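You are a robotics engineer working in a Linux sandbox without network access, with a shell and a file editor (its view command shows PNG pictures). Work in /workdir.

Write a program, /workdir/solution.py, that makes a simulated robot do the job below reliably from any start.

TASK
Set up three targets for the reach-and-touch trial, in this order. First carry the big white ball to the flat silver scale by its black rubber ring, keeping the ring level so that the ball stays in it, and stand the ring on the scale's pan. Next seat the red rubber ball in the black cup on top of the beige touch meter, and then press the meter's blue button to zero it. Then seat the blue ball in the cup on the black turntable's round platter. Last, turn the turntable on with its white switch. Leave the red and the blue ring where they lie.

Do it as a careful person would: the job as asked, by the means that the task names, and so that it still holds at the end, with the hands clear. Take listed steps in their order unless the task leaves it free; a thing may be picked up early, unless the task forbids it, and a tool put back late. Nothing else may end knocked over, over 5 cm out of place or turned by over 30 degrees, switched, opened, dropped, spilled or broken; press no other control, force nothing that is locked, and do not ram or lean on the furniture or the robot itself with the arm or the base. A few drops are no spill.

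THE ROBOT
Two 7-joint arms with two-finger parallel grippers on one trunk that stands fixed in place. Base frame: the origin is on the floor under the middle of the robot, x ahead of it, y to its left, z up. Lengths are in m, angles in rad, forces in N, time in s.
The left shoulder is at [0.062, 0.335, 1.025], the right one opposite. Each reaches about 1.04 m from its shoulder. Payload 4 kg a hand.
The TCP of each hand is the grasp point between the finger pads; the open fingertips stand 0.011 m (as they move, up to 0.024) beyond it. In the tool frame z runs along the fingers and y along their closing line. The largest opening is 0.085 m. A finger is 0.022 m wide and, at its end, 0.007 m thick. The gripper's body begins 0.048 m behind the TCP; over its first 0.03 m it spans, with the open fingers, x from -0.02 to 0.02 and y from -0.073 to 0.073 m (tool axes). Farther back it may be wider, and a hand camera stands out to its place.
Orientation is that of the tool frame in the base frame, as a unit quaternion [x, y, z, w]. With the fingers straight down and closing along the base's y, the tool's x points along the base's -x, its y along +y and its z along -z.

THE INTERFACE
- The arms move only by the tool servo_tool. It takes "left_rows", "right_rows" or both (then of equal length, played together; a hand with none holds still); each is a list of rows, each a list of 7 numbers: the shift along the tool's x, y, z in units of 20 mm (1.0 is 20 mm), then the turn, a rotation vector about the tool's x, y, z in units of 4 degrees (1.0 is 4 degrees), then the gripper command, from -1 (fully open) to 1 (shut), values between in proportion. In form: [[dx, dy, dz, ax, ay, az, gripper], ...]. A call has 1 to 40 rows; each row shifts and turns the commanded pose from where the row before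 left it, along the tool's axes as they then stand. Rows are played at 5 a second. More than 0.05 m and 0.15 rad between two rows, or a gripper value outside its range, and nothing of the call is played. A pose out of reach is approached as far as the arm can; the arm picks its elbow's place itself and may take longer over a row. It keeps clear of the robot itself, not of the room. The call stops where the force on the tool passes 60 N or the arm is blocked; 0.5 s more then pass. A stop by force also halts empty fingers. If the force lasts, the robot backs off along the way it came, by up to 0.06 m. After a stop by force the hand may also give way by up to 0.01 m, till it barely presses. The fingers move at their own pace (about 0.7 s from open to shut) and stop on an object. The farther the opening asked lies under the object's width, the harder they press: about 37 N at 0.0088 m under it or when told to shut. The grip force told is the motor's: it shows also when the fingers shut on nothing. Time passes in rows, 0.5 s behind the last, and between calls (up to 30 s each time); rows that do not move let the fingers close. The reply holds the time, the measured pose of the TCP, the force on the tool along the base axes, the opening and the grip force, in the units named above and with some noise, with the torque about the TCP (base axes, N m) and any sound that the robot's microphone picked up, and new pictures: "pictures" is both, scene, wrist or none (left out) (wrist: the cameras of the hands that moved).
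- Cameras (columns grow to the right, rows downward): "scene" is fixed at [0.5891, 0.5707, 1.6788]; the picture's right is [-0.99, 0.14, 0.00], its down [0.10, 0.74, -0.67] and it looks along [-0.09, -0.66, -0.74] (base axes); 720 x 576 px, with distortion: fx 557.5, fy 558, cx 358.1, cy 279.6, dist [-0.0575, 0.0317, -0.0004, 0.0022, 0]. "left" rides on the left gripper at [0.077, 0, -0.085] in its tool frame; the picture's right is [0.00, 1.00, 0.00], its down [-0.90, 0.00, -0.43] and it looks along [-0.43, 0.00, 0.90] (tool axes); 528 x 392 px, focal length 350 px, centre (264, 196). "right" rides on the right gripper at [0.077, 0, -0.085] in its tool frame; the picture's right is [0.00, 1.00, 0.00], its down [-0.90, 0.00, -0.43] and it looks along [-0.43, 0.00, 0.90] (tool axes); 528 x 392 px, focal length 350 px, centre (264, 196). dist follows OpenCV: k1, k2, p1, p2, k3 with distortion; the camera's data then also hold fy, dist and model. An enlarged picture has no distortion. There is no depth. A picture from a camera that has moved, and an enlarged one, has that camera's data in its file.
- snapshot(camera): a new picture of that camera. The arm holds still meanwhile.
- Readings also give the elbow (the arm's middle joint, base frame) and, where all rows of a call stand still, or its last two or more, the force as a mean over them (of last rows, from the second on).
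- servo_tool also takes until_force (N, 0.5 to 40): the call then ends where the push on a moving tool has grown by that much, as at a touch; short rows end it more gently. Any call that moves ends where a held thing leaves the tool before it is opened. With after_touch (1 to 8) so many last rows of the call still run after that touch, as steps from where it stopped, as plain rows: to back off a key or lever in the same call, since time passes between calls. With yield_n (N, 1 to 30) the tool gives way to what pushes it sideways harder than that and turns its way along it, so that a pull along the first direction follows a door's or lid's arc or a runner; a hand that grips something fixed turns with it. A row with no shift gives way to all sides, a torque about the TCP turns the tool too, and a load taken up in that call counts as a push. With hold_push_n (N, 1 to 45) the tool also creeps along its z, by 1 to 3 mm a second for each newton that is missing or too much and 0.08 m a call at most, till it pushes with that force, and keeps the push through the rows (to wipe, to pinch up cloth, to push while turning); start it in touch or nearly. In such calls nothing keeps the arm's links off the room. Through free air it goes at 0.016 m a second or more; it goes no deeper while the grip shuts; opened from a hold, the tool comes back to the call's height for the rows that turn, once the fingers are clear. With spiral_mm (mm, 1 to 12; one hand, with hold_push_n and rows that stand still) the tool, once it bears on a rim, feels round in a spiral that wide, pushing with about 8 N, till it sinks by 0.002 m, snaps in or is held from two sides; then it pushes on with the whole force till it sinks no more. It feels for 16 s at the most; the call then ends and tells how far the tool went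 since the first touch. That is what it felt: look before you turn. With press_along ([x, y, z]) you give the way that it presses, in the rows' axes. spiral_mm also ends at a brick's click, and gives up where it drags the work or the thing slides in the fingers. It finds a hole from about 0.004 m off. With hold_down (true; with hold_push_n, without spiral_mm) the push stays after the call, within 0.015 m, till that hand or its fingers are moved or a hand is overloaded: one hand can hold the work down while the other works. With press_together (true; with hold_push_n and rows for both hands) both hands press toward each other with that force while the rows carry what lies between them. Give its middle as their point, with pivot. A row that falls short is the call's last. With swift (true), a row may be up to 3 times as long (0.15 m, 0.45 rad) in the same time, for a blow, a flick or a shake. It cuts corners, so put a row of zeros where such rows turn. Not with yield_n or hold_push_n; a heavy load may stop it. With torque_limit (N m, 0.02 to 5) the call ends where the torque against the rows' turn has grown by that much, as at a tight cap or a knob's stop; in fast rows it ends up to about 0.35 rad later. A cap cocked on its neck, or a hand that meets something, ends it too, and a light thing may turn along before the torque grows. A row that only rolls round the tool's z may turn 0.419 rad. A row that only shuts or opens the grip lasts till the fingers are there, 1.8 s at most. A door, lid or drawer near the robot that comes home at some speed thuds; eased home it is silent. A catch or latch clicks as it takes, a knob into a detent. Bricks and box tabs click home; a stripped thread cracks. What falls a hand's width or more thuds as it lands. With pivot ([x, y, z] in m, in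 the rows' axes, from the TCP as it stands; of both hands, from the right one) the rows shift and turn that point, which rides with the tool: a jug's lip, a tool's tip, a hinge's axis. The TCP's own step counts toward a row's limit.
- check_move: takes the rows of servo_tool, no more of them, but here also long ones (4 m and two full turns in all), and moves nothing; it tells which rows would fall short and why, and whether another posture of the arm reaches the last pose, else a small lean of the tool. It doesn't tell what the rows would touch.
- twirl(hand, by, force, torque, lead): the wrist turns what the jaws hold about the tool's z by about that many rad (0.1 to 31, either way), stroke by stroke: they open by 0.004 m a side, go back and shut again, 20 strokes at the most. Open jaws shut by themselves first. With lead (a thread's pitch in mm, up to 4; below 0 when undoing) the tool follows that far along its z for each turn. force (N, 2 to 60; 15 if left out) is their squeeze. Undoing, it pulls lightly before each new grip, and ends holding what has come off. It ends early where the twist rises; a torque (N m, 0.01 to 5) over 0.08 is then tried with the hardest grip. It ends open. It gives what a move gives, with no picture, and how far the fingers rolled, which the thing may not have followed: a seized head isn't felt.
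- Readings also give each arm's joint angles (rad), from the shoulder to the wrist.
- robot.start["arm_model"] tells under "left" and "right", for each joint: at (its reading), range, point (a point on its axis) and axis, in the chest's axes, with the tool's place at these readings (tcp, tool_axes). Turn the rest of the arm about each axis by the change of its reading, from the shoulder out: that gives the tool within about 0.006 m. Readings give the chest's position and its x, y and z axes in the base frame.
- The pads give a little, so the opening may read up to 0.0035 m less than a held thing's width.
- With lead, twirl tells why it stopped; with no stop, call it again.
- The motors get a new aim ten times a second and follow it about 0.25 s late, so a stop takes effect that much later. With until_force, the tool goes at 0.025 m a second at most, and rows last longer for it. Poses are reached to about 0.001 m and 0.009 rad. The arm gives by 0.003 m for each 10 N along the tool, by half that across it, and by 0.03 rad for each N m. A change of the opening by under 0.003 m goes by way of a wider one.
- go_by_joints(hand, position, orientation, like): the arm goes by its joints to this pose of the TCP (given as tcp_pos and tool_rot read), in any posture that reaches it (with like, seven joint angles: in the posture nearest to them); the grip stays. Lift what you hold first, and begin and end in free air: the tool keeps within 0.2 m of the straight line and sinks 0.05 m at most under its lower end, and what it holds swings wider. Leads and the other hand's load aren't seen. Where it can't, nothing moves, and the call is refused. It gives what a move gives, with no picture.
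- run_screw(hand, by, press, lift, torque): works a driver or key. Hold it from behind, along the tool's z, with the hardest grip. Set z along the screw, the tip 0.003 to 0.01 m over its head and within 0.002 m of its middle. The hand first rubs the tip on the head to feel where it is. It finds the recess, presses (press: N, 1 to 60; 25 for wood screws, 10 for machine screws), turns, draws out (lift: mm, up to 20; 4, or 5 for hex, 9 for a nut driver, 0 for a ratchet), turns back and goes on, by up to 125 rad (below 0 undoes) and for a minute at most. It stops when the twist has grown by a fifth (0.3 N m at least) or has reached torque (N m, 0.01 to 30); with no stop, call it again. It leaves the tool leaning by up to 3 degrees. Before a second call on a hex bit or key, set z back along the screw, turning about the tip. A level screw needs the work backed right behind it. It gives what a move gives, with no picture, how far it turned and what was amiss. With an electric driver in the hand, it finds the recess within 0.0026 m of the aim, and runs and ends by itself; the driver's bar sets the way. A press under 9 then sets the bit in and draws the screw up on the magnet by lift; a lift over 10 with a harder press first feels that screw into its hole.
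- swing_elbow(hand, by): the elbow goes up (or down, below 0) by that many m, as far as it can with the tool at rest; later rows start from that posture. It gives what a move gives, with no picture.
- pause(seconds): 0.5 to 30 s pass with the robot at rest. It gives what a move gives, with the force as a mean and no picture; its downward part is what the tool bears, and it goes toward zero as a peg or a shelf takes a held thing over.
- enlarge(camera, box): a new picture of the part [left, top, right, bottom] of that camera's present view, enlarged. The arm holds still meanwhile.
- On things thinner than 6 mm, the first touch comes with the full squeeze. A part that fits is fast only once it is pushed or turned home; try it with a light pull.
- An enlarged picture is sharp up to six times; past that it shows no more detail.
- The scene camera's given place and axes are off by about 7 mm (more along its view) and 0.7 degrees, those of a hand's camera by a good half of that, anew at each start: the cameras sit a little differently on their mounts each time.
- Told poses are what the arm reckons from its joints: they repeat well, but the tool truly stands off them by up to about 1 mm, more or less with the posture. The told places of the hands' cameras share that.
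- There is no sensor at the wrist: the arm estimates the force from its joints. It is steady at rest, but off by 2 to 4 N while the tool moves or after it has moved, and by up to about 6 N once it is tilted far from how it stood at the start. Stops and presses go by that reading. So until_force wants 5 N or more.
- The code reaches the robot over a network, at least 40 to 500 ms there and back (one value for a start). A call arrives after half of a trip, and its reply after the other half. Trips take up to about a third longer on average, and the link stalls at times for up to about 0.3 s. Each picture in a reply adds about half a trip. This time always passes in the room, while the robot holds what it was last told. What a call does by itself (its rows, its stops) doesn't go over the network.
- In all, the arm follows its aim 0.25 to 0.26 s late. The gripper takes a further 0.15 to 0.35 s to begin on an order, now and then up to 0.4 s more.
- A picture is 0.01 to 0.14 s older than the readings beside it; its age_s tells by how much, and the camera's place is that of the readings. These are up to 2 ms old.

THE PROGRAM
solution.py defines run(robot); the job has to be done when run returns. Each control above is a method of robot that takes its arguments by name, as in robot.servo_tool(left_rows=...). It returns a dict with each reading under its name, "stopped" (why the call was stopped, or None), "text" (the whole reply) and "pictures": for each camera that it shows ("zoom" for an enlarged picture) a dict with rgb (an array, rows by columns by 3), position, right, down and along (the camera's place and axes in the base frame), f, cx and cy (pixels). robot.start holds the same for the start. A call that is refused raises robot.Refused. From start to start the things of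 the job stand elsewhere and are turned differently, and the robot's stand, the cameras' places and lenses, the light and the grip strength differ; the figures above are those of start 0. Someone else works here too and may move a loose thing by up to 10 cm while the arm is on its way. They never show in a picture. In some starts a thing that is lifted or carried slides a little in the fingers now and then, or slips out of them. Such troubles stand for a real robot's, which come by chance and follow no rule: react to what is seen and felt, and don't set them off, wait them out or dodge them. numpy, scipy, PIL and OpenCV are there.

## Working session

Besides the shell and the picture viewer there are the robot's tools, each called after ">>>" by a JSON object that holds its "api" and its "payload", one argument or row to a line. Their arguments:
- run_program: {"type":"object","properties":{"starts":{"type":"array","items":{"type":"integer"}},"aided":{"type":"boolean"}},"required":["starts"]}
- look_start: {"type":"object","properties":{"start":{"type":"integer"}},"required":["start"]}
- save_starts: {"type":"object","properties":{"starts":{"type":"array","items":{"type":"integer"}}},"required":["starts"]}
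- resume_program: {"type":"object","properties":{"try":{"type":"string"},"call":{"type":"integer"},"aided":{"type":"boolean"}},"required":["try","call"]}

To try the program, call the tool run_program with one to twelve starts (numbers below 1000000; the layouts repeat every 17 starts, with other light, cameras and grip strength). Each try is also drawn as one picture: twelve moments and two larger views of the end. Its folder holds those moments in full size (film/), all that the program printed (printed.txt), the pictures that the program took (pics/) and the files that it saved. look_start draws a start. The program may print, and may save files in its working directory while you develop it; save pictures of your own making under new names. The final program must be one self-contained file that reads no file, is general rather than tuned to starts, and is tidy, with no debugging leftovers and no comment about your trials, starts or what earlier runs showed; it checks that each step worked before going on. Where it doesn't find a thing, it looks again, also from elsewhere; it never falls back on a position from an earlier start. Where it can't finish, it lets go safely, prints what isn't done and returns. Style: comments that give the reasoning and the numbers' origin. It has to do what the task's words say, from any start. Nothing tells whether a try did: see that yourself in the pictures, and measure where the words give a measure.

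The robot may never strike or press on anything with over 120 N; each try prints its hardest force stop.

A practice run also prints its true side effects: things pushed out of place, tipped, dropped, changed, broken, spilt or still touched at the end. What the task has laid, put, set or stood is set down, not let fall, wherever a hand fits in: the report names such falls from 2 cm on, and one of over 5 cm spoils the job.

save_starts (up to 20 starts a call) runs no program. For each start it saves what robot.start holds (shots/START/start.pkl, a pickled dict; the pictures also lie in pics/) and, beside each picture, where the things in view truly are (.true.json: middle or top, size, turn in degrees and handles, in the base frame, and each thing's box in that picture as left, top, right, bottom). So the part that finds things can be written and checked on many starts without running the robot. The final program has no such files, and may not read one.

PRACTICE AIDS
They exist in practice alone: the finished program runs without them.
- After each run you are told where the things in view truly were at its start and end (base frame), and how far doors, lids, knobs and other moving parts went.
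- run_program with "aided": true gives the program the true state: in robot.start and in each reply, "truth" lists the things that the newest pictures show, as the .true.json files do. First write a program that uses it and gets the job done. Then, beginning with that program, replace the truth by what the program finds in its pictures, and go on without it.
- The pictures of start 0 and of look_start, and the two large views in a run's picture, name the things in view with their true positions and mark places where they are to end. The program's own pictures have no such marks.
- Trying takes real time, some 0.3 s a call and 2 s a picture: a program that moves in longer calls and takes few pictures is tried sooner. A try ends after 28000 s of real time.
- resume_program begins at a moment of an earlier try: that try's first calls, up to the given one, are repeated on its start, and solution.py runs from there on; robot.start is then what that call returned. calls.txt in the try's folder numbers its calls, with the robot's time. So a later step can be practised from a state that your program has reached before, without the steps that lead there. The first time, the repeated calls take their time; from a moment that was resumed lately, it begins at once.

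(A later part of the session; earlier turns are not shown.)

```bash
cd /workdir; ls; ls dev; wc -l dev/p_*.py; cat dev/x19.py; cat dev/mkexp.sh; cat dev/e.sh; cat dev/build.sh
```

```text
dev
pics
runs
shots
solution.py
start0
brief.sh
build.sh
e.sh
e1.py
e2.py
e3.py
e4.py
e5.py
ed.py
lib0.py
m0.png
m1.png
m2.png
mkexp.sh
mont.py
off.py
old
p_arm.py
p_head.py
p_job.py
p_see.py
pr.sh
sol_010.py
sol_020.py
sol_035.py
stats.py
t1.py
t10.py
t11.py
t12.py
t13.py
t14.py
t15.py
t16.py
t17.py
t18.py
t19.py
t2.py
t20.py
t21.py
t22.py
t23.py
t3.py
t4.py
t5.py
t6.py
t7.py
t8.py
t9.py
tile.py
trailer.py
v.png
v2.png
x1.py
x10.py
x11.py
x12.py
x13.py
x14.py
x15.py
x16.py
x17.py
x18.py
x19.py
x2.py
x3.py
x4.py
x5.py
x6.py
x7.py
x8.py
x9.py
  300 dev/p_arm.py
   72 dev/p_head.py
  608 dev/p_job.py
  342 dev/p_see.py
 1322 total

def pose_at(foot, yaw, short, pitch, skim):
    axes = tool_axes(yaw, pitch)
    corner = foot + skim * UP - heading(yaw) * (short + 0.013 * np.tan(np.radians(pitch)))
    return Pose(corner + 0.011 * axes[:, 0] - fingertip(0.078) * axes[:, 2], axes)

def run(robot):
    h = Hand(robot, "right"); yaw = 55
    def state():
        T = robot.snapshot(camera='right')['truth']
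        b = next((np.array(t['centre']) for t in T if t['name'] == 'white ball'), None)
        c = [t for t in T if t['name'] == 'rubber ball ring']
        t = min(c, key=lambda t: np.linalg.norm(t['centre'] - (h.pose.position if b is None else b)), default=None)
        return (None, None, b) if t is None else (np.array(t['centre']), t['tilt'], b)
    def tell():
        c, tilt, b = state()
        if c is None or b is None: return 'gone'
        return f"w{1000 * h.reading('width'):.1f} {h.reading('grasp_force'):.0f}N ring{(1000 * (c - h.pose.position) @ h.pose.axes).round(0)[[0, 2]]} t{tilt} ball[{1000 * (b - c) @ heading(yaw):.0f} {1000 * (b - c)[2] - 45:.0f}]"
    h.travel(camera_pose(np.array([0.7, -0.3, 0.88]), 0.3, 0))
    c, _, b = state(); home = at_height(c, TABLE)
    pose = pose_at(home, yaw, 0.05, 26, 0.006)
    h.travel(h.overhead(pose)); h.move(pose)
    h.feel(-0.014 * UP); level = h.pose.position[2] - pose.position[2] + 0.0052 + 0.002
    print('EXP level', round(level, 4))
    h.move(pose)
    for k in range(N):
        pitch, short, skim, steps = CASES[k % len(CASES)]
        pose = pose_at(at_height(c, TABLE + level), yaw, short, pitch, skim)
        if k == 0 or len(CASES) > 1: h.move(backed(pose, 0.015), 0.02)
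        h.move(pose, 0.008, within=0.0007)
        for o in steps: h.grip(o)
        first = tell()
        up = h.rows(shifted(h.pose, 0.085 * UP), 0.012)
        r = h.rows(shifted(h.pose, np.array([0, 0.14, 0])), 0.012)
        s = h.play(up + r + [[-v for v in row[:6]] + row[6:] for row in r])
        second = tell()
        print('EXP', k, CASES[k % len(CASES)][:3], first, '->', second, 'LEFT' if s else '')
        c, _, b = state()
        if s or c is None or b is None or apart(b, c) > 0.04: return
        h.play(h.rows(shifted(h.pose, at_height(home, TABLE + 0.0115) - c), 0.02))
        h.feel(-0.006 * UP); h.grip(OPEN); c, _, b = state()
N = 12
CASES = [(26, 0.006, 0.0008, (0.0725,))]
#!/bin/bash
# builds solution.py from the parts with an experiment's run(); $1 = experiment file
cd /workdir; cat dev/p_head.py dev/p_see.py dev/p_arm.py dev/p_job.py $1 dev/trailer.py > solution.py
python -c "import ast;ast.parse(open('solution.py').read())"
for d in /workdir/runs/$1_*; do echo $(basename $d); grep -E "^EXP|Error|Trouble:" $d/log.txt | cut -c5-200; done
#!/bin/bash
cd /workdir; cat dev/p_head.py dev/p_see.py dev/p_arm.py dev/p_job.py > solution.py
if [ "$1" = final ]; then sed -i '/^ *trace(/d' solution.py; else cat dev/trailer.py >> solution.py; fi
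python -c "import ast;ast.parse(open('solution.py').read())"
```

```bash
cd /workdir; cat dev/p_job.py
```

```text
# ---------------------------------------------------------------------------- the job

TRIES = 6                           # of each step

# Where the cameras go, 0.48 m over the table, until all things are found. One picture
# covers about 0.5 by 0.7 m; together they cover all that the arms reach.
STATIONS = [("left", 0.68, 0.15), ("right", 0.65, -0.16), ("right", 0.41, -0.05),
            ("left", 0.41, 0.18), ("right", 0.46, -0.36), ("left", 0.46, 0.45),
            ("right", 0.74, -0.40), ("left", 0.74, 0.42), ("right", 0.56, 0.0)]
# After a round that has missed something they all move, and glare and fingers with them.
STATION_SHIFTS = [(0, 0), (-0.06, 0.04), (-0.02, -0.06), (-0.02, 0.06), (-0.07, -0.04)]

# The ball overhangs the ring, so the fingers come from the side, as flat as the box under
# the gripper allows. Their tips stop 6 mm short of the ring's middle: 3 mm farther they
# would squeeze the ball, 3 mm less and they would slip off the ring.
RING_PITCH, RING_SHORT = 26, 0.006
# Openings asked: the first tries the 79 mm ring with some 10 N and can't squeeze the ball
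# out if it misses; the second holds it with the full force.
RING_TRY, RING_SQUEEZE = 0.070, 0.062
RING_HELD = (0.0725, 0.0785)        # openings read on the ring; more is the ball
SKIM = 0.0008                       # the fingers' lower corners over the table
ON_PAN = 0.025                      # this near the pan's middle, the whole ring is on the pan

# From the TCP to the middle of a gripped ball. The pads, which swing forward, are then centred
# on a small ball. The white one is wider than they open: their tips meet it at 0.0373 and
# hold it by friction if pressed on by 2 mm. Pressed on by 6 mm they would stay wedged on it.
DEPTH = {"white": 0.035, "red": 0.0105, "blue": 0.0105}
# Openings read on a ball that is well held. Under 83.5 mm, the white one slants too much
# at the fingertips for their friction.
BALL_HELD = {"white": (0.0835, 0.088), "red": (0.056, 0.063), "blue": (0.052, 0.059)}


def ring_pose(foot, yaw, short=RING_SHORT):
    """The pose that grips a ring standing at foot.

    The fingers are 22 mm wide, and their slanting tips meet the ring 13 mm over its foot.
    """
    axes = tool_axes(yaw, RING_PITCH)
    corner = foot + SKIM * UP - heading(yaw) * (short + 0.013 * np.tan(np.radians(RING_PITCH)))
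    return Pose(corner + 0.011 * axes[:, 0] - fingertip(0.078) * axes[:, 2], axes)


class Job:
    def __init__(self, robot):
        self.robot = robot
        self.left, self.right = Hand(robot, "left"), Hand(robot, "right")
        self.known = {}                     # each thing as it was last seen
        self.views = []                     # from the stations, each with its hand
        self.ring_home = None               # the black ring's foot where it first stood
        self.ring = None                    # where the hand last left that ring
        self.ring_set_down = False          # whether that was on the pan, and on purpose
        self.watch_yaws = cycle((-55, -80))
        self.station_shifts = deque(STATION_SHIFTS)

    def other(self, hand):
        return self.left if hand is self.right else self.right

    # ------------------------------------------------------------------------ finding

    def floor_under(self, point):
        """The device that a ball at this place lies on, if any, and the height of its foot."""
        meter, turntable, scale = (self.known[name] for name in ("meter", "turntable", "scale"))

        def over(origin, yaw, middle, half):
            away = point - offset(origin, yaw, middle)
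            return np.all(np.abs([away @ heading(yaw), away @ heading(yaw + 90)]) < half)

        floors = [(apart(point, meter.cup) < CUP_RADIUS, "meter", METER_SEAT),
                  (over(meter.cup, meter.yaw, METER_FROM_CUP, METER_HALF), "meter", METER_TOP),
                  (apart(point, turntable.cup) < CUP_RADIUS, "turntable", PLATTER_SEAT),
                  (apart(point, turntable.platter) < PLATTER_RADIUS, "turntable", PLATTER_TOP),
                  (over(turntable.platter, turntable.yaw, DECK_FROM_PLATTER, DECK_HALF),
                   "turntable", DECK_TOP),
                  (over(scale.middle, scale.yaw, [0, 0], SCALE_HALF), "scale", PAN_TOP)]
        return next(((name, z) for under, name, z in floors if under), (None, TABLE))

    def blocks(self, *but):
        """What stands on the table, for keeping clear of it; a device counts with its controls."""
        blocks = []
        for name, thing in self.known.items():
            if name in ("meter", "turntable"):
                blocks.append(Block(thing.cup, 0, [0.036, 0.036], 0))
            if name in but:
                continue
            if name == "meter":
                top = offset(at_height(thing.cup, BUTTON_TOP), thing.yaw, METER_FROM_CUP)
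                blocks.append(Block(top, thing.yaw, METER_HALF, 0))
            elif name == "turntable":
                top = offset(at_height(thing.platter, PLATTER_RIM), thing.yaw, DECK_FROM_PLATTER)
                blocks.append(Block(top, thing.yaw, DECK_HALF, 0))
            elif name == "scale":
                blocks.append(Block(thing.middle, thing.yaw, SCALE_HALF, 0))
            else:
                blocks += [Block(thing, 0, [0, 0], RADIUS[name]),
                           Block(at_height(thing, TABLE + RING_HEIGHT), 0, [0.035, 0.035], 0)]
        return blocks

    def find(self, name, view):
        """The named thing as this picture shows it, or None."""
        if name == "meter":
            return find_meter(view)
        if name == "turntable":
            return find_turntable(view)
        if name == "scale":
            return find_scale(view, self.known.get("meter"))
        floor = self.floor_under(self.known[name])[1] if name in self.known else TABLE
        if name == "white":
            return find_white_ball(view, floor)
        return find_small_ball(view, name, floor)

    def survey(self, near=None):
        """Looks from one station after another, nearest first, until every thing has a place."""
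        def missing():
            return [name for name in ("meter", "turntable", "scale", *RADIUS)
                    if name not in self.known]

        for side, x, y in sorted(STATIONS, key=lambda s: 0 if near is None else apart(s[1:], near)):
            if not missing():
                break
            hand = getattr(self, side)
            station = camera_pose(at_height(np.add((x, y), self.station_shifts[0]), TABLE), 0.48, 0)
            if apart(self.other(hand).pose.position, station.position) < 0.27:
                self.other(hand).park()
            hand.travel(station)
            view = hand.look()
            self.views.append((view, hand))
            for name in missing():
                found = self.find(name, view)
                if found is not None:
                    self.known[name] = found
        if missing():
            self.station_shifts.rotate(-1)
            raise Trouble("not found anywhere: " + ", ".join(missing()))

    def look_closely(self, hand, name):
        """A view of a ball from straight above it.

        If the ball isn't there, the hand looks again turned, and then all over the table.
        """
        misses = 0
        for _ in range(7):
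            last = self.known[name]
            view = hand.look_at(last, 0.28, 25 * (misses % 2))
            ball = self.find(name, view)
            if ball is None:
                misses += 1
                if misses % 2 == 0:
                    self.survey(near=self.known.pop(name))
                    self.other(hand).park()
                continue
            self.known[name] = ball
            if apart(ball, last) < 0.03 and self.floor_under(ball) == self.floor_under(last):
                return view
        raise Trouble(f"the {name} ball can't be made out from close by")

    def look_again(self, hand, name, sightings=None):
        """Makes sure that a ball is still in its place, and makes that place surer.

        With a list of earlier sightings, all of them together mend the camera's mount too.
        """
        view = hand.look()
        ball, last = self.find(name, view), self.known[name]
        if ball is None or apart(ball, last) > 0.02:
            raise Trouble(f"the {name} ball isn't where it was")
        floor = self.floor_under(last)[1]
        if sightings is None:
            # Known heights are surer than the ball's size: it lies low, or on a ring's rim.
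            heights = floor + RADIUS[name] + np.array([0, RING_HEIGHT])
            self.known[name] = view.slid(ball, heights[np.abs(heights - ball[2]).argmin()])
        else:
            sightings.append((view, ball))
            self.known[name] = hand.calibrate(
                sightings, floor + (WHITE_ON_RING if name == "white" else RADIUS[name]))
        return self.known[name]

    def sight(self, hand, name):
        """Two sightings of a ball in its ring, with the hand turned between them."""
        sightings = [(self.look_closely(hand, name), self.known[name])]
        ball = self.known[name]
        turned = [camera_pose(ball, 0.22, hand.yaw_to(ball) + turn * hand.arm.mirror, slope)
                  for slope in (90, 75) for turn in (-50, 50, -30, 30)]
        hand.move(next((pose for pose in turned if hand.arm.ease(pose) > 0.25), hand.pose))
        self.look_again(hand, name, sightings)
        return sightings

    def find_things(self):
        """The cameras sit up to 1 cm off their told places, which each one has to learn."""
        self.survey()
        self.sight(self.right, "red")
        self.sight(self.left, "blue")
        # A slanting view shows a cup's side wall too, so the steepest one places it best.
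        for name in ("meter", "turntable"):
            rough = self.known[name]
            view, hand = min(self.views, key=lambda seen: apart(seen[0].origin, rough.cup))
            view.remount(hand.mount)
            self.known[name] = self.find(name, view) or rough

    # ------------------------------------------------------------------------ handling

    def roomiest(self, hand, options, blocks):
        """Of options (drawback, pose, ...), the one with most room to things and joints' ends.

        2 cm and 0.4 rad are room enough, also where the hand comes and goes; with that much,
        the drawback decides.
        """
        def room(pose):
            return min(min(1, clearance(hand_spheres(there), blocks) / 0.02,
                           hand.arm.ease(there) / 0.4) for there in (pose, backed(pose, WITHDRAW)))

        best = max(options, key=lambda option: room(option[1]) - option[0])
        trace('ROOM', best[0], best[1].position, bearing(best[1].axes[:, 2]), room(best[1]))
        if room(best[1]) < 0.1:
            raise Trouble(f"there is no room for the {hand.side} hand")
        return best

    def pick_ball(self, hand, name):
        """Grips a ball from above, looking at it twice more on the way."""
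        ball, radius = self.known[name], RADIUS[name]
        # A pitch of 72 puts the camera over the ball, where a ring doesn't shift its outline.
        options = [(abs(turn) / 3600 + (72 - pitch) / 100,
                    backed(Pose(ball, tool_axes(hand.yaw_to(ball) + turn, pitch)), DEPTH[name]))
                   for turn in range(-90, 91, 15) for pitch in (72, 62, 52, 42)]
        pose = self.roomiest(hand, options, self.blocks(name, self.floor_under(ball)[0]))[1]
        hand.travel(hand.overhead(backed(pose, 0.07)))
        self.look_again(hand, name)
        hand.move(backed(pose, 0.07), 0.025)
        ball = self.look_again(hand, name)
        for deeper in (0, 0.002, 0.004):
            hand.move(backed(Pose(ball, pose.axes), DEPTH[name] - deeper),
                      within=0.001, until_force=15)
            # Asking for 8 mm under its width gives nearly the full squeeze.
            held = hand.take(name, ball, min(2 * radius, OPEN) - 0.008, BALL_HELD[name])
            trace('PICK', name, ball, hand.load.middle, hand.reading("width"), hand.reading("grasp_force"))
            if held:
                return
            hand.grip(OPEN)
        raise Trouble(f"the fingers get no hold on the {name} ball")

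    def pose_to_put(self, hand, goal):
        """The pose that has the load at the goal, as steep as the arm easily reaches."""
        for pitch in range(72, 39, -4):
            axes = tool_axes(hand.yaw_to(goal), pitch)
            pose = Pose(goal - axes @ hand.load.middle, axes)
            if hand.arm.ease(shifted(pose, 0.04 * UP)) > 0.25:
                break
        return pose

    def carry(self, hand, goal, **options):
        """Lifts the load until it clears all things by 15 mm, and takes it to the goal."""
        start, blocks = hand.pose, self.blocks(hand.load.name)
        for z in np.arange(min(SAFE, max(start.position[2], goal.position[2])), SAFE + 0.01, 0.005):
            ends = [Pose(at_height(pose.position, z), pose.axes) for pose in (start, goal)]
            way = [between(*ends, share) for share in np.linspace(0, 1, 25)]
            if all(clearance(np.vstack([hand_spheres(pose), hand.load_at(pose)]), blocks) > 0.015
                   for pose in way):
                break
        trace('CARRY z', z)
        if z > start.position[2] + 0.002:
            hand.move(ends[0], 0.01)
        hand.move(ends[1], 0.02, **options)

    def set_down(self, hand, pose, unsure):
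        """Lowers the load until it bears, within `unsure` of the pose, and lets go."""
        hand.move(shifted(pose, (unsure + 0.008) * UP), 0.01, within=0.0015)
        # The force reading wanders, so a touch counts only where there is something to touch.
        for _ in range(4):
            touched = hand.feel(UP * (pose.position[2] - unsure - 0.004 - hand.pose.position[2]))
            if not touched or hand.pose.position[2] < pose.position[2] + unsure:
                break
        trace('DOWN', touched, hand.pose.position - pose.position)
        if not touched:
            raise Trouble(f"nothing bears the {hand.side} hand's load")
        hand.release()

    def let_go(self):
        """Puts back whatever a hand still holds, and lifts both hands clear."""
        for hand in (self.left, self.right):
            try:
                if hand.holds():
                    if apart(hand.pose.position, hand.load.home.position) > 0.005:
                        self.carry(hand, shifted(hand.load.home, 0.02 * UP))
                    self.set_down(hand, hand.load.home, 0.008)
                elif hand.load is not None:
                    # A lost ball is looked for first where it fell.
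                    name = hand.load.name
                    if name in self.known:
                        self.known[name] = at_height(hand.pose.position, self.known[name][2])
                    hand.release()
                elif hand.pose.position[2] < TABLE + 0.14:
                    hand.move(backed(hand.pose, WITHDRAW), 0.01)
< truncated lines 291-306 >
...*self.known["white"], RADIUS["white"]]
        view.hide([*hand_spheres(hand.pose), ball])
        scale = find_scale(view, self.known["meter"], self.known.pop("scale"))
        if scale is None:
            raise Trouble("the scale isn't where it was")
        self.known["scale"] = scale
        return scale.pan

    def place_on_pan(self):
        """The ring's place on the pan, and the hand's yaw there.

        The hand stays on the right, out of the left camera's sight line. The pan is 6 cm
        wider than the ring, which may stand a little aside if that gives the hand room.
        """
        places = [(abs(yaw - 55) / 3600 + 25 * abs(aside),
                   self.known["scale"].pan + aside * heading(yaw + 90), yaw)
                  for yaw in range(40, 116, 5) for aside in (-0.016, -0.008, 0, 0.008, 0.016)]
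        return self.roomiest(self.right, [(drawback, ring_pose(foot, yaw), foot, yaw)
                                          for drawback, foot, yaw in places],
                             self.blocks("white", "scale"))[2:]

    def grip_ring(self, sightings):
        """Grips the ring under the white ball, and gives how far short of its middle."""
        hand = self.right
        device, floor = self.floor_under(self.known["white"])

        def look_again():
            return at_height(self.look_again(hand, "white", sightings), floor)

        # Near the yaw that it will have on the pan, the hand has little to turn on the way.
        foot = at_height(self.known["white"], floor)
        yaw = self.roomiest(hand, [(abs(yaw - 55) / 3600, ring_pose(foot, yaw), yaw)
                                   for yaw in range(-45, 116, 5)], self.blocks("white", device))[2]
        hand.travel(hand.overhead(ring_pose(foot, yaw, 0.06)))
        hand.move(shifted(ring_pose(look_again(), yaw, 0.06), 0.07 * UP), 0.025)
        # The grip's height must be right to a millimetre, so feel for the table beside the
        # ring. Open fingers are shorter than gripping ones and touch it 2 mm lower.
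        beside = ring_pose(look_again(), yaw, WITHDRAW)
        hand.move(shifted(beside, 0.004 * UP), until_force=15)
        touched = hand.feel(-0.011 * UP)
        level = touched * np.clip(hand.pose.position[2] - beside.position[2] + 0.002, -0.002, 0.002)
        trace('LEVEL', level)
        hand.move(shifted(beside, (level + 0.002) * UP))
        foot = look_again() + level * UP
        if self.ring_home is None:
            self.ring_home = foot

        short = RING_SHORT
        for _ in range(4):
            hand.move(ring_pose(foot, yaw, short), 0.008, within=0.0007)
            held = hand.take("white", self.known["white"], RING_TRY, RING_HELD)
            trace('RING', short, hand.pose.position - ring_pose(foot, yaw, short).position, hand.reading("width"), hand.reading("grasp_force"))
            if held:
                hand.grip(RING_SQUEEZE)
                return short
            short += 0.004 if hand.reading("width") > RING_HELD[1] else -0.003
            hand.grip(OPEN)
        raise Trouble("the fingers get no hold on the ring")

    def carry_ring(self, sightings):
        """The right camera sees little but the ball, so the left one watches the scale."""
        hand = self.right
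        pan = self.watch_scale()
        place = self.place_on_pan()
        short = self.grip_ring(sightings)
        for _ in range(4):
            put = ring_pose(*place, short)
            # Should the ring slip out, the ball lands in the hand's way. So the hand goes
            # slowly, and stops at a push well over the 6 N that the reading may be off.
            self.carry(hand, shifted(put, 0.02 * UP), until_force=15)
            if apart(self.watch_scale(), pan) < 0.01:
                hand.move(shifted(put, 0.02 * UP), 0.012)
                if apart(self.watch_scale(), pan) < 0.01:
                    break
            pan, place = self.known["scale"].pan, self.place_on_pan()
        else:
            raise Trouble("the scale doesn't stay in its place")
        self.set_down(hand, put, 0.005)
        self.ring, self.ring_set_down = place[0], True
        self.known["white"] = self.ring + WHITE_ON_RING * UP

    def find_ring(self):
        """Places the ring that the white ball has left; False if the ball hides it wholly."""
        hand, ball, floor = self.right, self.known["white"], self.floor_under(self.ring)[1]
        # The camera peers past the ball, first from the side where the ring was left.
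        for turn in (0, 120, -120):
            spot = at_height(self.ring, floor) + 0.04 * heading(bearing(self.ring - ball) + turn)
            view = hand.look_at(spot, 0.32)
            rings = [ring for ring in find_rings(view, floor, self.ring, ball)
                     if all(apart(ring, self.known[name]) > 0.04 for name in ("red", "blue"))]
            trace('RINGS', ball, rings)
            if rings:
                floor = self.floor_under(rings[0])[1]
                self.ring = at_height(view.slid(rings[0], floor + RING_HEIGHT / 2), floor)
                return True
        if on_rim(ball, floor):
            raise Trouble("the ring under the white ball can't be made out")
        return False

    def take_ring_home(self):
        """Grips the empty ring's wall from above, with one finger in its hollow."""
        hand, foot = self.right, self.ring
        # The wall is 14 mm thick. The fingertips slant: their low corners stay 2 mm over its
        # foot, and what meets the wall lies 6 mm behind their middle.
        tips = [Pose(offset(foot + 0.0055 * UP, yaw, [0.006, side * (RING_RADIUS - 0.007)]),
                     tool_axes(yaw, 72))
                for yaw in hand.yaw_to(foot) + np.array([0, -30, 30, -60, 60]) for side in (-1, 1)]
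        pose = self.roomiest(hand, [(0, backed(tip, fingertip(0.014))) for tip in tips],
                             self.blocks(self.floor_under(foot)[0]))[1]
        hand.travel(backed(pose, WITHDRAW))
        hand.grip(0.05)
        hand.move(pose, until_force=15)
        held = hand.take("ring", foot, 0.004, (0.007, 0.022))
        trace('WALL', hand.reading("width"), hand.reading("grasp_force"))
        if not held:
            raise Trouble("the fingers get no hold on the empty ring")
        put = self.pose_to_put(hand, self.ring_home)
        try:
            self.carry(hand, shifted(put, 0.02 * UP))
            self.set_down(hand, put, 0.005)
        finally:
            self.ring = hand.pose.position
        if not self.find_ring():
            raise Trouble("the empty ring isn't seen where it was put")

    def put_ball_back(self):
        """After a slip the white ball may lie beside its ring or on its rim: puts it back in."""
        hand = self.right
        self.left.park()
        self.look_closely(hand, "white")
        if not self.find_ring():
            return
        # Where the ring has fallen, the fingers may get no room beside it for the next grip.
        ball, places = self.known["white"], (self.ring_home, self.known["scale"].pan)
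        if (min(apart(self.ring, place) for place in places) > ON_PAN
                and apart(ball, self.ring) > 0.06 and apart(ball, self.ring_home) > 0.1):
            self.take_ring_home()
        self.pick_ball(hand, "white")
        # Feeling for the seat would wedge the ball, so the hand stops 4 mm over it.
        seat = self.ring + WHITE_ON_RING * UP
        put = self.pose_to_put(hand, seat + 0.004 * UP)
        self.carry(hand, shifted(put, 0.025 * UP))
        hand.move(put, until_force=10)
        hand.release()
        self.known["white"] = seat
        self.look_again(hand, "white")

    def weigh_white_ball(self):
        self.survey()
        if self.ring is not None:
            self.put_ball_back()
        if not self.ring_set_down or apart(self.known["white"], self.known["scale"].pan) > ON_PAN:
            sightings = self.sight(self.right, "white")
            self.face_scale()
            try:
                self.carry_ring(sightings)
            finally:
                if self.right.load is not None:
                    self.ring, self.ring_set_down = self.right.pose.position, False
        else:
            self.face_scale()
        self.right.rise()

        expected, pan = self.known["white"], self.watch_scale()
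        # Against the polished pan the ball's edge may be the brighter or the darker side.
        view = self.left.look()
        ball, support = fit_outline(view, view.light, expected, RADIUS["white"], True, 0,
                                    (0.25, 0.12, 0.06))
        trace('ONPAN', support, ball - expected, ball - pan)
        if support < 0.45 or abs(ball[2] - expected[2]) > 0.03:
            raise Trouble("the white ball isn't seen where it was put")
        self.known["white"] = view.slid(ball, expected[2])
        if apart(self.known["white"], pan) > ON_PAN:
            raise Trouble("the white ball isn't on the pan")

    # ------------------------------------------------------------------------ small balls

    def seat_ball(self, hand, name, device, rim, seat):
        radius = RADIUS[name]
        self.survey()
        self.other(hand).park()
        self.look_closely(hand, name)
        cup = self.known[device].cup
        if apart(self.known[name], cup) < 0.015:
            return
        self.pick_ball(hand, name)
        # 6 cm short of the cup, the camera sees it over the ball.
        put = self.pose_to_put(hand, at_height(cup, seat + radius))
        self.carry(hand, shifted(put, 0.035 * UP - 0.06 * heading(hand.yaw_to(cup))))
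        view, load = hand.look(), hand.load_at(hand.pose)
        ball, support = fit_outline(view, view.tint(name), load[:3], radius, True, 1,
                                    (0.35, 0.15, 0.06))
        view.hide([[*ball, load[3]]])
        cups = find_cups(view, rim, cup, 0.03)
        if support < 0.45 or not cups:
            raise Trouble(f"the {name} ball and its cup aren't both seen")
        # The ball may have slid in the fingers: the picture tells how far sideways, and the
        # touch will tell how far down.
        goal = at_height(cups[0], seat + radius)
        put = shifted(hand.pose, goal - view.slid(ball, load[2]))
        trace('CUP', cup, cups[0], ball - load[:3], support)
        hand.move(shifted(put, 0.035 * UP), 0.02)
        self.set_down(hand, put, 0.012)

        self.known[name] = goal
        hand.move(backed(hand.pose, 0.06))
        if apart(self.look_again(hand, name), goal) > 0.012:
            raise Trouble(f"the {name} ball isn't seen in the cup")
        trace('SEATED', self.known[name] - goal)

    def seat_red_ball(self):
        self.seat_ball(self.right, "red", "meter", METER_RIM, METER_SEAT)

    def seat_blue_ball(self):
        self.seat_ball(self.left, "blue", "turntable", PLATTER_RIM, PLATTER_SEAT)

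    # ------------------------------------------------------------------------ controls

    def zero_meter(self):
        hand, rough = self.right, self.known["meter"].button
        for turn in (0, 25, -25):
            buttons = [button for button in find_buttons(hand.look_at(rough, 0.24, turn))
                       if apart(button, rough) < 0.025]
            if buttons:
                break
        else:
            raise Trouble("the zero button isn't seen from close by")
        trace('BUTTON', rough, buttons)
        # The shut fingers lean a little, for reach. Their lowest edge, 11 mm off the tool's
        # axis, comes down 2 mm before the button's middle.
        axes = tool_axes(hand.yaw_to(rough), 78)
        touch = Pose(buttons[0] - fingertip(0) * axes[:, 2] + 0.009 * axes[:, 0], axes)
        hand.grip(0)
        hand.move(shifted(touch, 0.008 * UP), 0.02, within=0.0015)
        # The button sinks 4 mm under a few N and clicks near the bottom.
        hand.feel(-0.018 * UP, force=10)
        clicked = "click" in hand.reply["text"]
        trace('PRESS', clicked, hand.pose.position - touch.position)
        hand.move(shifted(touch, 0.03 * UP))
        hand.grip(OPEN)
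        if not clicked:
            raise Trouble("the zero button didn't click")

    def platter_turns(self):
        """Whether the blue ball goes round the platter's middle, as it does in its cup."""
        hand, platter = self.left, self.known["turntable"].platter
        views = [hand.look_at(platter, 0.32)]
        self.robot.pause(seconds=0.7)
        views.append(hand.look())
        balls = [find_small_ball(view, "blue", PLATTER_SEAT) for view in views]
        trace('TURNS', balls, platter)
        if any(ball is None or abs(apart(ball, platter) - CUP_ORBIT) > 0.02 for ball in balls):
            raise Trouble("the blue ball isn't seen on the platter")
        return apart(*balls) > 0.006

    def switch_on(self):
        hand, turntable = self.left, self.known["turntable"]
        for turn in (0, 25, -25):
            pivot = find_switch(hand.look_at(turntable.switch, 0.24, turn),
                                turntable.switch, turntable.yaw)
            if pivot is not None:
                break
        else:
            raise Trouble("the white switch isn't seen from close by")
        trace('SWITCH', turntable.switch, pivot)
        # The lever leans 14 mm forward and stands 18 mm high. The shut fingers come down
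        # 28 mm before its pivot, to 10 mm over the lid, and push it back.
        backward, axes = heading(turntable.yaw), tool_axes(turntable.yaw, 82)
        corner = pivot - 0.028 * backward + 0.01 * UP
        ready = Pose(corner - fingertip(0) * axes[:, 2] - 0.011 * axes[:, 0], axes)
        hand.grip(0)
        hand.move(shifted(ready, 0.03 * UP))
        hand.move(ready, within=0.0015, until_force=15)
        hand.feel(0.033 * backward, force=10)
        trace('PUSH', "click" in hand.reply["text"], hand.pose.position - ready.position)
        hand.move(shifted(ready, 0.01 * backward + 0.03 * UP), 0.015)
        hand.grip(OPEN)
        if not self.platter_turns():
            raise Trouble("the platter doesn't turn")
        hand.park()


def run(robot):
    job = Job(robot)
    steps = [("find the things", job.find_things),
             ("stand the white ball's ring on the scale", job.weigh_white_ball),
             ("seat the red ball on the meter", job.seat_red_ball),
             ("zero the meter", job.zero_meter),
             ("seat the blue ball on the turntable", job.seat_blue_ball),
             ("switch the turntable on", job.switch_on)]
    for number, (name, step) in enumerate(steps):
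        # Each try of a step begins with empty hands and a fresh look.
        for _ in range(TRIES):
            try:
                step()
                print(f"Done: {name}")
                break
            except (Trouble, robot.Refused) as trouble:
                print(f"Trying to {name}: {trouble}")
                job.let_go()
        else:
            print("Not done: " + "; ".join(name for name, _ in steps[number:]))
            return
```

```bash
cd /workdir; sed -n 288,310p dev/p_job.py; cat dev/p_head.py dev/p_arm.py
```

```text
                    hand.release()
                elif hand.pose.position[2] < TABLE + 0.14:
                    hand.move(backed(hand.pose, WITHDRAW), 0.01)
                hand.rise()
                if hand.opening < OPEN:
                    hand.grip(OPEN)
            except (Trouble, self.robot.Refused) as trouble:
                print(f"The {hand.side} hand isn't clear: {trouble}")

    # ------------------------------------------------------------------------ white ball

    def face_scale(self):
        """Posts the left camera by the scale, at another place each time."""
        self.left.travel(camera_pose(self.known["scale"].pan, 0.45, next(self.watch_yaws), 63))

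    def watch_scale(self):
        """The pan as the left camera sees it now, with the white ball and its hand left out."""
        hand, view = self.right, self.left.look()
        ball = hand.load_at(hand.pose) if hand.load else [*self.known["white"], RADIUS["white"]]
        view.hide([*hand_spheres(hand.pose), ball])
        scale = find_scale(view, self.known["meter"], self.known.pop("scale"))
        if scale is None:
            raise Trouble("the scale isn't where it was")
"""Sets up the three targets of the reach-and-touch trial.

The hand cameras survey the table. The right hand carries the white ball by its ring to
the scale, seats the red ball on the touch meter and zeroes the meter; the left hand seats
the blue ball on the turntable and switches that on. Each thing is looked at again just
before the hand gets to it, and each step is checked before the next one begins.

Lengths are in m, forces in N. Yaw and pitch are in degrees. Sizes of things were measured
in rectified pictures and by touch; their places always come from the present pictures.
"""
from collections import deque, namedtuple
from itertools import cycle

import cv2
import numpy as np
from scipy.optimize import least_squares
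from scipy.spatial.transform import Rotation

UP = np.array([0.0, 0.0, 1.0])
TABLE = 0.85                        # height of the table's top

RADIUS = {"white": 0.05, "red": 0.03, "blue": 0.028}
WHITE_ON_RING = 0.052               # from the ring's foot to the middle of the white ball
RING_RADIUS, RING_HEIGHT = 0.0395, 0.014

SCALE_HALF = np.array([0.11, 0.085])    # half its length and half its width
PAN_TOP = TABLE + 0.018
PAN_FROM_SCALE = np.array([0.018, 0])   # in a device's own axes, x runs from front to back
SCALE_PRINT = [[-0.086, 0], [-0.086, -0.055]]           # the display and the tare button

CUP_RADIUS = 0.0395                 # outside; both cups are alike
METER_TOP = TABLE + 0.051
METER_RIM, METER_SEAT = TABLE + 0.075, TABLE + 0.066    # seat: where the ball's foot rests
BUTTON_TOP, BUTTON_SIDE = TABLE + 0.063, 0.02
BUTTON_FROM_CUP = np.array([-0.131, -0.045])
METER_FROM_CUP, METER_HALF = np.array([-0.055, 0]), np.array([0.105, 0.072])

DECK_TOP, PLATTER_TOP = TABLE + 0.046, TABLE + 0.056    # the turntable's lid and platter
PLATTER_RADIUS, CUP_ORBIT = 0.095, 0.045
PLATTER_RIM, PLATTER_SEAT = TABLE + 0.072, TABLE + 0.063
DECK_FROM_PLATTER, DECK_HALF = np.array([-0.036, 0]), np.array([0.14, 0.104])
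DISPLAY_FROM_PLATTER = np.array([-0.148, 0.004])
DISPLAY_HALF = np.array([0.013, 0.043])
SWITCH_FROM_PLATTER = np.array([-0.148, 0.080])         # the lever's pivot


class Trouble(Exception):
    """A step could not be done, or did not work."""


def heading(yaw):
    return np.array([np.cos(np.radians(yaw)), np.sin(np.radians(yaw)), 0.0])


def bearing(vector):
    return np.degrees(np.arctan2(vector[1], vector[0]))


def at_height(point, z):
    return np.array([point[0], point[1], z])


def apart(a, b):
    """The distance of two points as seen from above."""
    return np.hypot(a[0] - b[0], a[1] - b[1])


def offset(origin, yaw, local):
    """Points given by x and y in a thing's own axes, in the base frame."""
    return origin + np.asarray(local) @ np.array([heading(yaw), heading(yaw + 90)])


# ---------------------------------------------------------------------------- moving

OPEN = 0.085
CAMERA = np.array([0.077, 0, -0.085])       # in the tool's axes
CAMERA_TILT = 25.4                          # it looks this much steeper than the fingers
# The TCP's height for free travel: go_by_joints may sink 0.05 m under it, and the fingers
# then still pass 0.04 m over the highest thing, the red ball on the meter.
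SAFE = TABLE + 0.24
WITHDRAW = 0.045                            # back along the fingers, this frees them of a thing
# Joint angles with the elbow up and out, well off the straight-up upper arm where the
# shoulder would have to spin round. The two arms' joints are mirror images of each other.
EASY_POSTURE = np.array([-0.3, 0.8, -0.7, 1.4, 0.3, 1.0, 0.0])
EASY_WEIGHT = np.array([0.3, 1.0, 0.6, 0.0, 0.3, 0.6, 0.3])

# The open hand and the wrist as spheres in the tool's axes: x, y, z and radius.
HAND_SPHERES = np.array(
    [[0, side * y, z, radius] for side in (-1, 1) for y, z, radius in
     ((0.046, 0.002, 0.011), (0.05, -0.025, 0.013), (0.053, -0.06, 0.02))]
    + [[0, 0, -0.07, 0.03], [-0.032, 0, -0.1, 0.025], [*CAMERA, 0.03]]
    + [[0, 0, z, 0.047] for z in np.arange(-0.11, -0.32, -0.04)])

Pose = namedtuple("Pose", "position axes")
# An upright box on the table, given by the middle of its top, and all that lies within
# `rounding` of it. With no width, that makes a ball on a post.
Block = namedtuple("Block", "top yaw half rounding")
# A held thing: the pose at which it was gripped, and its middle in the tool's axes.
Load = namedtuple("Load", "name home middle")


def tool_axes(yaw, pitch):
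    """Fingers pointing toward yaw and pitch under level, with the camera on top."""
    sine, cosine = np.sin(np.radians(pitch)), np.cos(np.radians(pitch))
    x, z = heading(yaw) * sine + UP * cosine, heading(yaw) * cosine - UP * sine
    return np.column_stack([x, np.cross(z, x), z])


def shifted(pose, shift):
    return Pose(pose.position + shift, pose.axes)


def backed(pose, distance):
    return shifted(pose, -distance * pose.axes[:, 2])


def between(a, b, share):
    turn = Rotation.from_matrix(a.axes.T @ b.axes).as_rotvec()
    return Pose(a.position + share * (b.position - a.position),
                a.axes @ Rotation.from_rotvec(share * turn).as_matrix())


def camera_pose(target, distance, yaw, slope=90):
    """The pose from which the hand's camera looks down this slope at the target."""
    axes = tool_axes(yaw, slope - CAMERA_TILT)
    return Pose(target - distance * tool_axes(yaw, slope)[:, 2] - axes @ CAMERA, axes)


def hand_spheres(pose):
    centres = pose.position + HAND_SPHERES[:, :3] @ pose.axes.T
    return np.column_stack([centres, HAND_SPHERES[:, 3]])


def clearance(spheres, blocks):
    """The least gap between the spheres and the blocks; below 0 they overlap."""
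    gaps = [1.0]
    for block in blocks:
        local = (spheres[:, :3] - block.top) @ Rotation.from_euler(
            "z", block.yaw, degrees=True).as_matrix()
        local[:, :2] = np.abs(local[:, :2]) - block.half
        outside = np.linalg.norm(np.maximum(local, 0), axis=1)
        gaps.append(np.min(outside - block.rounding - spheres[:, 3]))
    return min(gaps)


def fingertip(opening):
    """How far the fingertips stand beyond the TCP: they swing forward as they shut.

    An arc of the fingers' 0.0575 m links, from 0.011 when open to 0.024 when shut.
    """
    return np.sqrt(0.0575 ** 2 - (opening / 2 - 0.0055) ** 2) - 0.033


class Arm:
    """The arm's geometry, to choose postures and to tell how easy a pose is."""

    def __init__(self, start, side):
        model = start["arm_model"][side]
        self.mirror = 1 if side == "right" else -1
        self.zero, self.range = np.array(model["at"]), np.array(model["range"])
        self.points = np.array(model["point"]) + start["chest position"]
        self.directions = np.array(model["axis"])
        self.tool = Pose(np.array(model["tcp"]) + start["chest position"],
                         np.array(model["tool_axes"]).T)
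        self.shoulder = self.points[1]

    def forward(self, joints):
        """The tool's pose, and its Jacobian."""
        turns = Rotation.from_rotvec(self.directions * (joints - self.zero)[:, None]).as_matrix()
        axes, shift, points, directions = np.eye(3), np.zeros(3), [], []
        for point, direction, turn in zip(self.points, self.directions, turns):
            points.append(axes @ point + shift)
            directions.append(axes @ direction)
            shift, axes = shift + axes @ (point - turn @ point), axes @ turn
        position = axes @ self.tool.position + shift
        jacobian = np.hstack([np.cross(directions, position - np.array(points)), directions]).T
        return Pose(position, axes @ self.tool.axes), jacobian

    def posture(self, pose):
        """The joint angles nearest to the easy posture that reach the pose, or None."""
        joints = EASY_POSTURE.copy()
        for step in range(80):
            now, jacobian = self.forward(joints)
            error = np.r_[pose.position - now.position,
                          Rotation.from_matrix(pose.axes @ now.axes.T).as_rotvec()]
            pull = 0.4 * EASY_WEIGHT * (EASY_POSTURE - joints) * (step < 65)
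            change = pull + jacobian.T @ np.linalg.solve(
                jacobian @ jacobian.T + 1e-4 * np.eye(6), error - jacobian @ pull)
            joints = np.clip(joints + change / max(1, np.abs(change).max() / 0.3), *self.range.T)
        return joints if np.abs(error).max() < 0.001 else None

    def ease(self, pose):
        """How far (rad) the joints stay from their ends at this pose; -1 if out of reach."""
        joints = self.posture(pose)
        if joints is None:
            return -1
        # An elbow bent by under 0.3 rad has next to no reach left.
        return min(np.min(joints - self.range[:, 0]), np.min(self.range[:, 1] - joints),
                   joints[3] - 0.3)


class Hand:
    """One arm with its gripper and camera. A move that doesn't arrive raises Trouble."""

    def __init__(self, robot, side):
        self.robot, self.side = robot, side
        self.arm = Arm(robot.start, side)
        self.reply = robot.start
        self.opening = OPEN                 # as asked of the fingers
        self.load = None
        self.balance = None                 # the table's colour as this camera shows it
        self.mount = np.zeros(6)            # the camera's shift and turn off its told place

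    def reading(self, name):
        return self.reply[f"{self.side}_{name}"]

    @property
    def pose(self):
        return Pose(np.array(self.reading("tcp_pos")),
                    Rotation.from_quat(self.reading("tool_rot")).as_matrix())

    def holds(self):
        """Fingers that are asked for an opening press only while something is between."""
        return self.load is not None and self.reading("grasp_force") > 3

    def load_at(self, pose):
        """A sphere round the load with the hand at this pose, 5 mm wider for its sliding."""
        if not self.holds():
            raise Trouble(f"the {self.side} hand has lost its load")
        radius = RADIUS.get(self.load.name, RING_RADIUS)
        return np.r_[pose.position + pose.axes @ self.load.middle, radius + 0.005]

    def look(self):
        picture = self.robot.snapshot(camera=self.side)["pictures"][self.side]
        if self.balance is None:
            # The first picture shows mostly the grey table, which so becomes (1, 1, 1).
            upper = picture["rgb"][:FINGER_PIXELS[:, 1].min()].reshape(-1, 3)
            self.balance = np.median(upper, axis=0).astype("f") + 4
        return View(picture, self.balance, self.mount)

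    def rows(self, pose, step):
        """servo_tool's rows for the straight line from the present pose to this one."""
        start = self.pose
        shift = pose.position - start.position
        turn = Rotation.from_matrix(start.axes.T @ pose.axes).as_rotvec()
        count = int(max(np.linalg.norm(shift) / step, np.linalg.norm(turn) / (4 * step))) + 1
        return [[*(shift @ between(start, pose, row / count).axes / count / 0.02).tolist(),
                 *(np.degrees(turn) / count / 4).tolist(), float(1 - 2 * self.opening / OPEN)]
                for row in range(count)]

    def play(self, rows, **options):
        """Plays the rows, and gives the reason if they were stopped."""
        for first in range(0, len(rows), 40):
            self.reply = self.robot.servo_tool(
                **{f"{self.side}_rows": rows[first:first + 40]}, **options)
            if self.reply["stopped"] or "out of reach" in self.reply["text"]:
                return self.reply["stopped"] or "the pose is out of reach"
        return None

    def move(self, pose, step=0.03, within=0.003, **options):
        """A straight move at `step` a row, mended until it is within that of the pose."""
        for _ in range(3):
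            stopped = self.play(self.rows(pose, step), **options)
            if stopped:
                raise Trouble(f"the {self.side} hand was stopped: {stopped}")
            miss = np.linalg.norm(self.pose.position - pose.position)
            if miss < within:
                return
        if miss > 0.003:
            raise Trouble(f"the {self.side} hand stays {miss:.3f} m off its aim")

    def feel(self, shift, force=5):
        """Creeps by that shift, and tells whether a touch ended it."""
        stopped = self.play(self.rows(shifted(self.pose, shift), 0.001), until_force=force)
        if stopped and "force on the tool changed" not in stopped:
            raise Trouble(f"the {self.side} hand was stopped: {stopped}")
        return bool(stopped)

    def grip(self, opening):
        self.opening = opening
        self.play(self.rows(self.pose, 1))

    def take(self, name, middle, opening, widths):
        """Shuts the fingers, and tells whether they press on something of such a width."""
        self.grip(opening)
        self.load = Load(name, self.pose, (middle - self.pose.position) @ self.pose.axes)
        return widths[0] < self.reading("width") < widths[1] and self.reading("grasp_force") > 6

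    def release(self):
        """Opens the fingers, and draws them back the way they point."""
        self.grip(OPEN)
        self.load = None
        self.move(backed(self.pose, WITHDRAW), 0.01)

    def overhead(self, pose):
        """The pose raised to the safe height, and drawn in as far as the arm's reach asks."""
        high = shifted(pose, UP * max(0, SAFE - pose.position[2]))
        nearer = (shifted(high, -way * heading(self.yaw_to(pose.position)))
                  for way in np.arange(0, 0.15, 0.02))
        return next((there for there in nearer if self.arm.ease(there) > 0.1), high)

    def rise(self):
        if self.pose.position[2] < SAFE - 0.01:
            self.move(self.overhead(self.pose))

    def travel(self, pose):
        """Goes anywhere: up, across by the joints into an easy posture, and down."""
        high = self.overhead(pose)
        joints = self.arm.posture(high)
        if joints is None:
            raise Trouble(f"the {self.side} hand can't reach {pose.position.round(2)}")
        self.rise()
        aim = dict(hand=self.side, position=high.position.tolist(), like=joints.tolist(),
                   orientation=Rotation.from_matrix(high.axes).as_quat().tolist())
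        try:
            self.reply = self.robot.go_by_joints(**aim)
        except self.robot.Refused:
            # Higher up and nearer the aim, the joints have more room to find a way.
            trace('REFUSED')
            self.move(shifted(between(self.pose, high, 0.5), 0.05 * UP))
            self.reply = self.robot.go_by_joints(**aim)
        if self.reply["stopped"]:
            raise Trouble(f"the {self.side} arm was stopped: {self.reply['stopped']}")
        if np.linalg.norm(high.position - pose.position) > 0.001:
            self.move(pose)

    def park(self):
        """High up on its own side, out of the other hand's way."""
        place = np.array([0.55, -0.45 * self.arm.mirror, SAFE + 0.06])
        if apart(self.pose.position, place) > 0.05:
            self.travel(Pose(place, tool_axes(0, 65)))

    def yaw_to(self, point):
        return bearing(point - self.arm.shoulder)

    def look_at(self, point, distance, turn=0):
        """A picture of the point from straight above, or as nearly so as the arm reaches."""
        for slope in (90, 80, 70, 60, 50):
            pose = camera_pose(point, distance, self.yaw_to(point) + turn, slope)
            if self.arm.ease(shifted(pose, UP * max(0, SAFE - pose.position[2]))) > 0.1:
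                break
        self.travel(pose)
        return self.look()

    def calibrate(self, sightings, height):
        """Finds the camera's mount from views of one point, and gives that point.

        Each sighting is a view and the point as placed by it. A mount's error turns with
        the hand while the point stays, which tells the two apart. The weights are the
        spreads to be expected: for the mount 3.5 mm across its view, 6 mm along it and 0.35
        degrees; for a sighting 0.6 mm across it and more along it; 1 mm for the known height.
        """
        def misfit(unknown):
            shift, turn, point = unknown.reshape(3, 3)
            parts = [shift / [0.0035, 0.0035, 0.006], turn / 0.006, [(point[2] - height) / 0.001]]
            for view, seen in sightings:
                sight = (seen - view.origin) @ view.axes
                miss = ((point - view.told_origin) @ view.told_axes
                        - shift - sight - np.cross(turn, sight))
                along = sight * (miss @ sight) / (sight @ sight)
                parts += [(miss - along) / 0.0006, along / (0.0006 + 0.03 * sight @ sight)]
            return np.concatenate(parts)

        fit = least_squares(misfit, np.r_[np.zeros(6), sightings[0][1]], x_scale=0.001)
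        trace('CAL', fit.x[6:], fit.x[:6], round(fit.cost, 1))
        # A sound fit leaves a cost of a few units; far more means that the point has moved.
        if fit.cost > 25:
            raise Trouble("the views don't agree")
        self.mount = fit.x[:6]
        return fit.x[6:]
```

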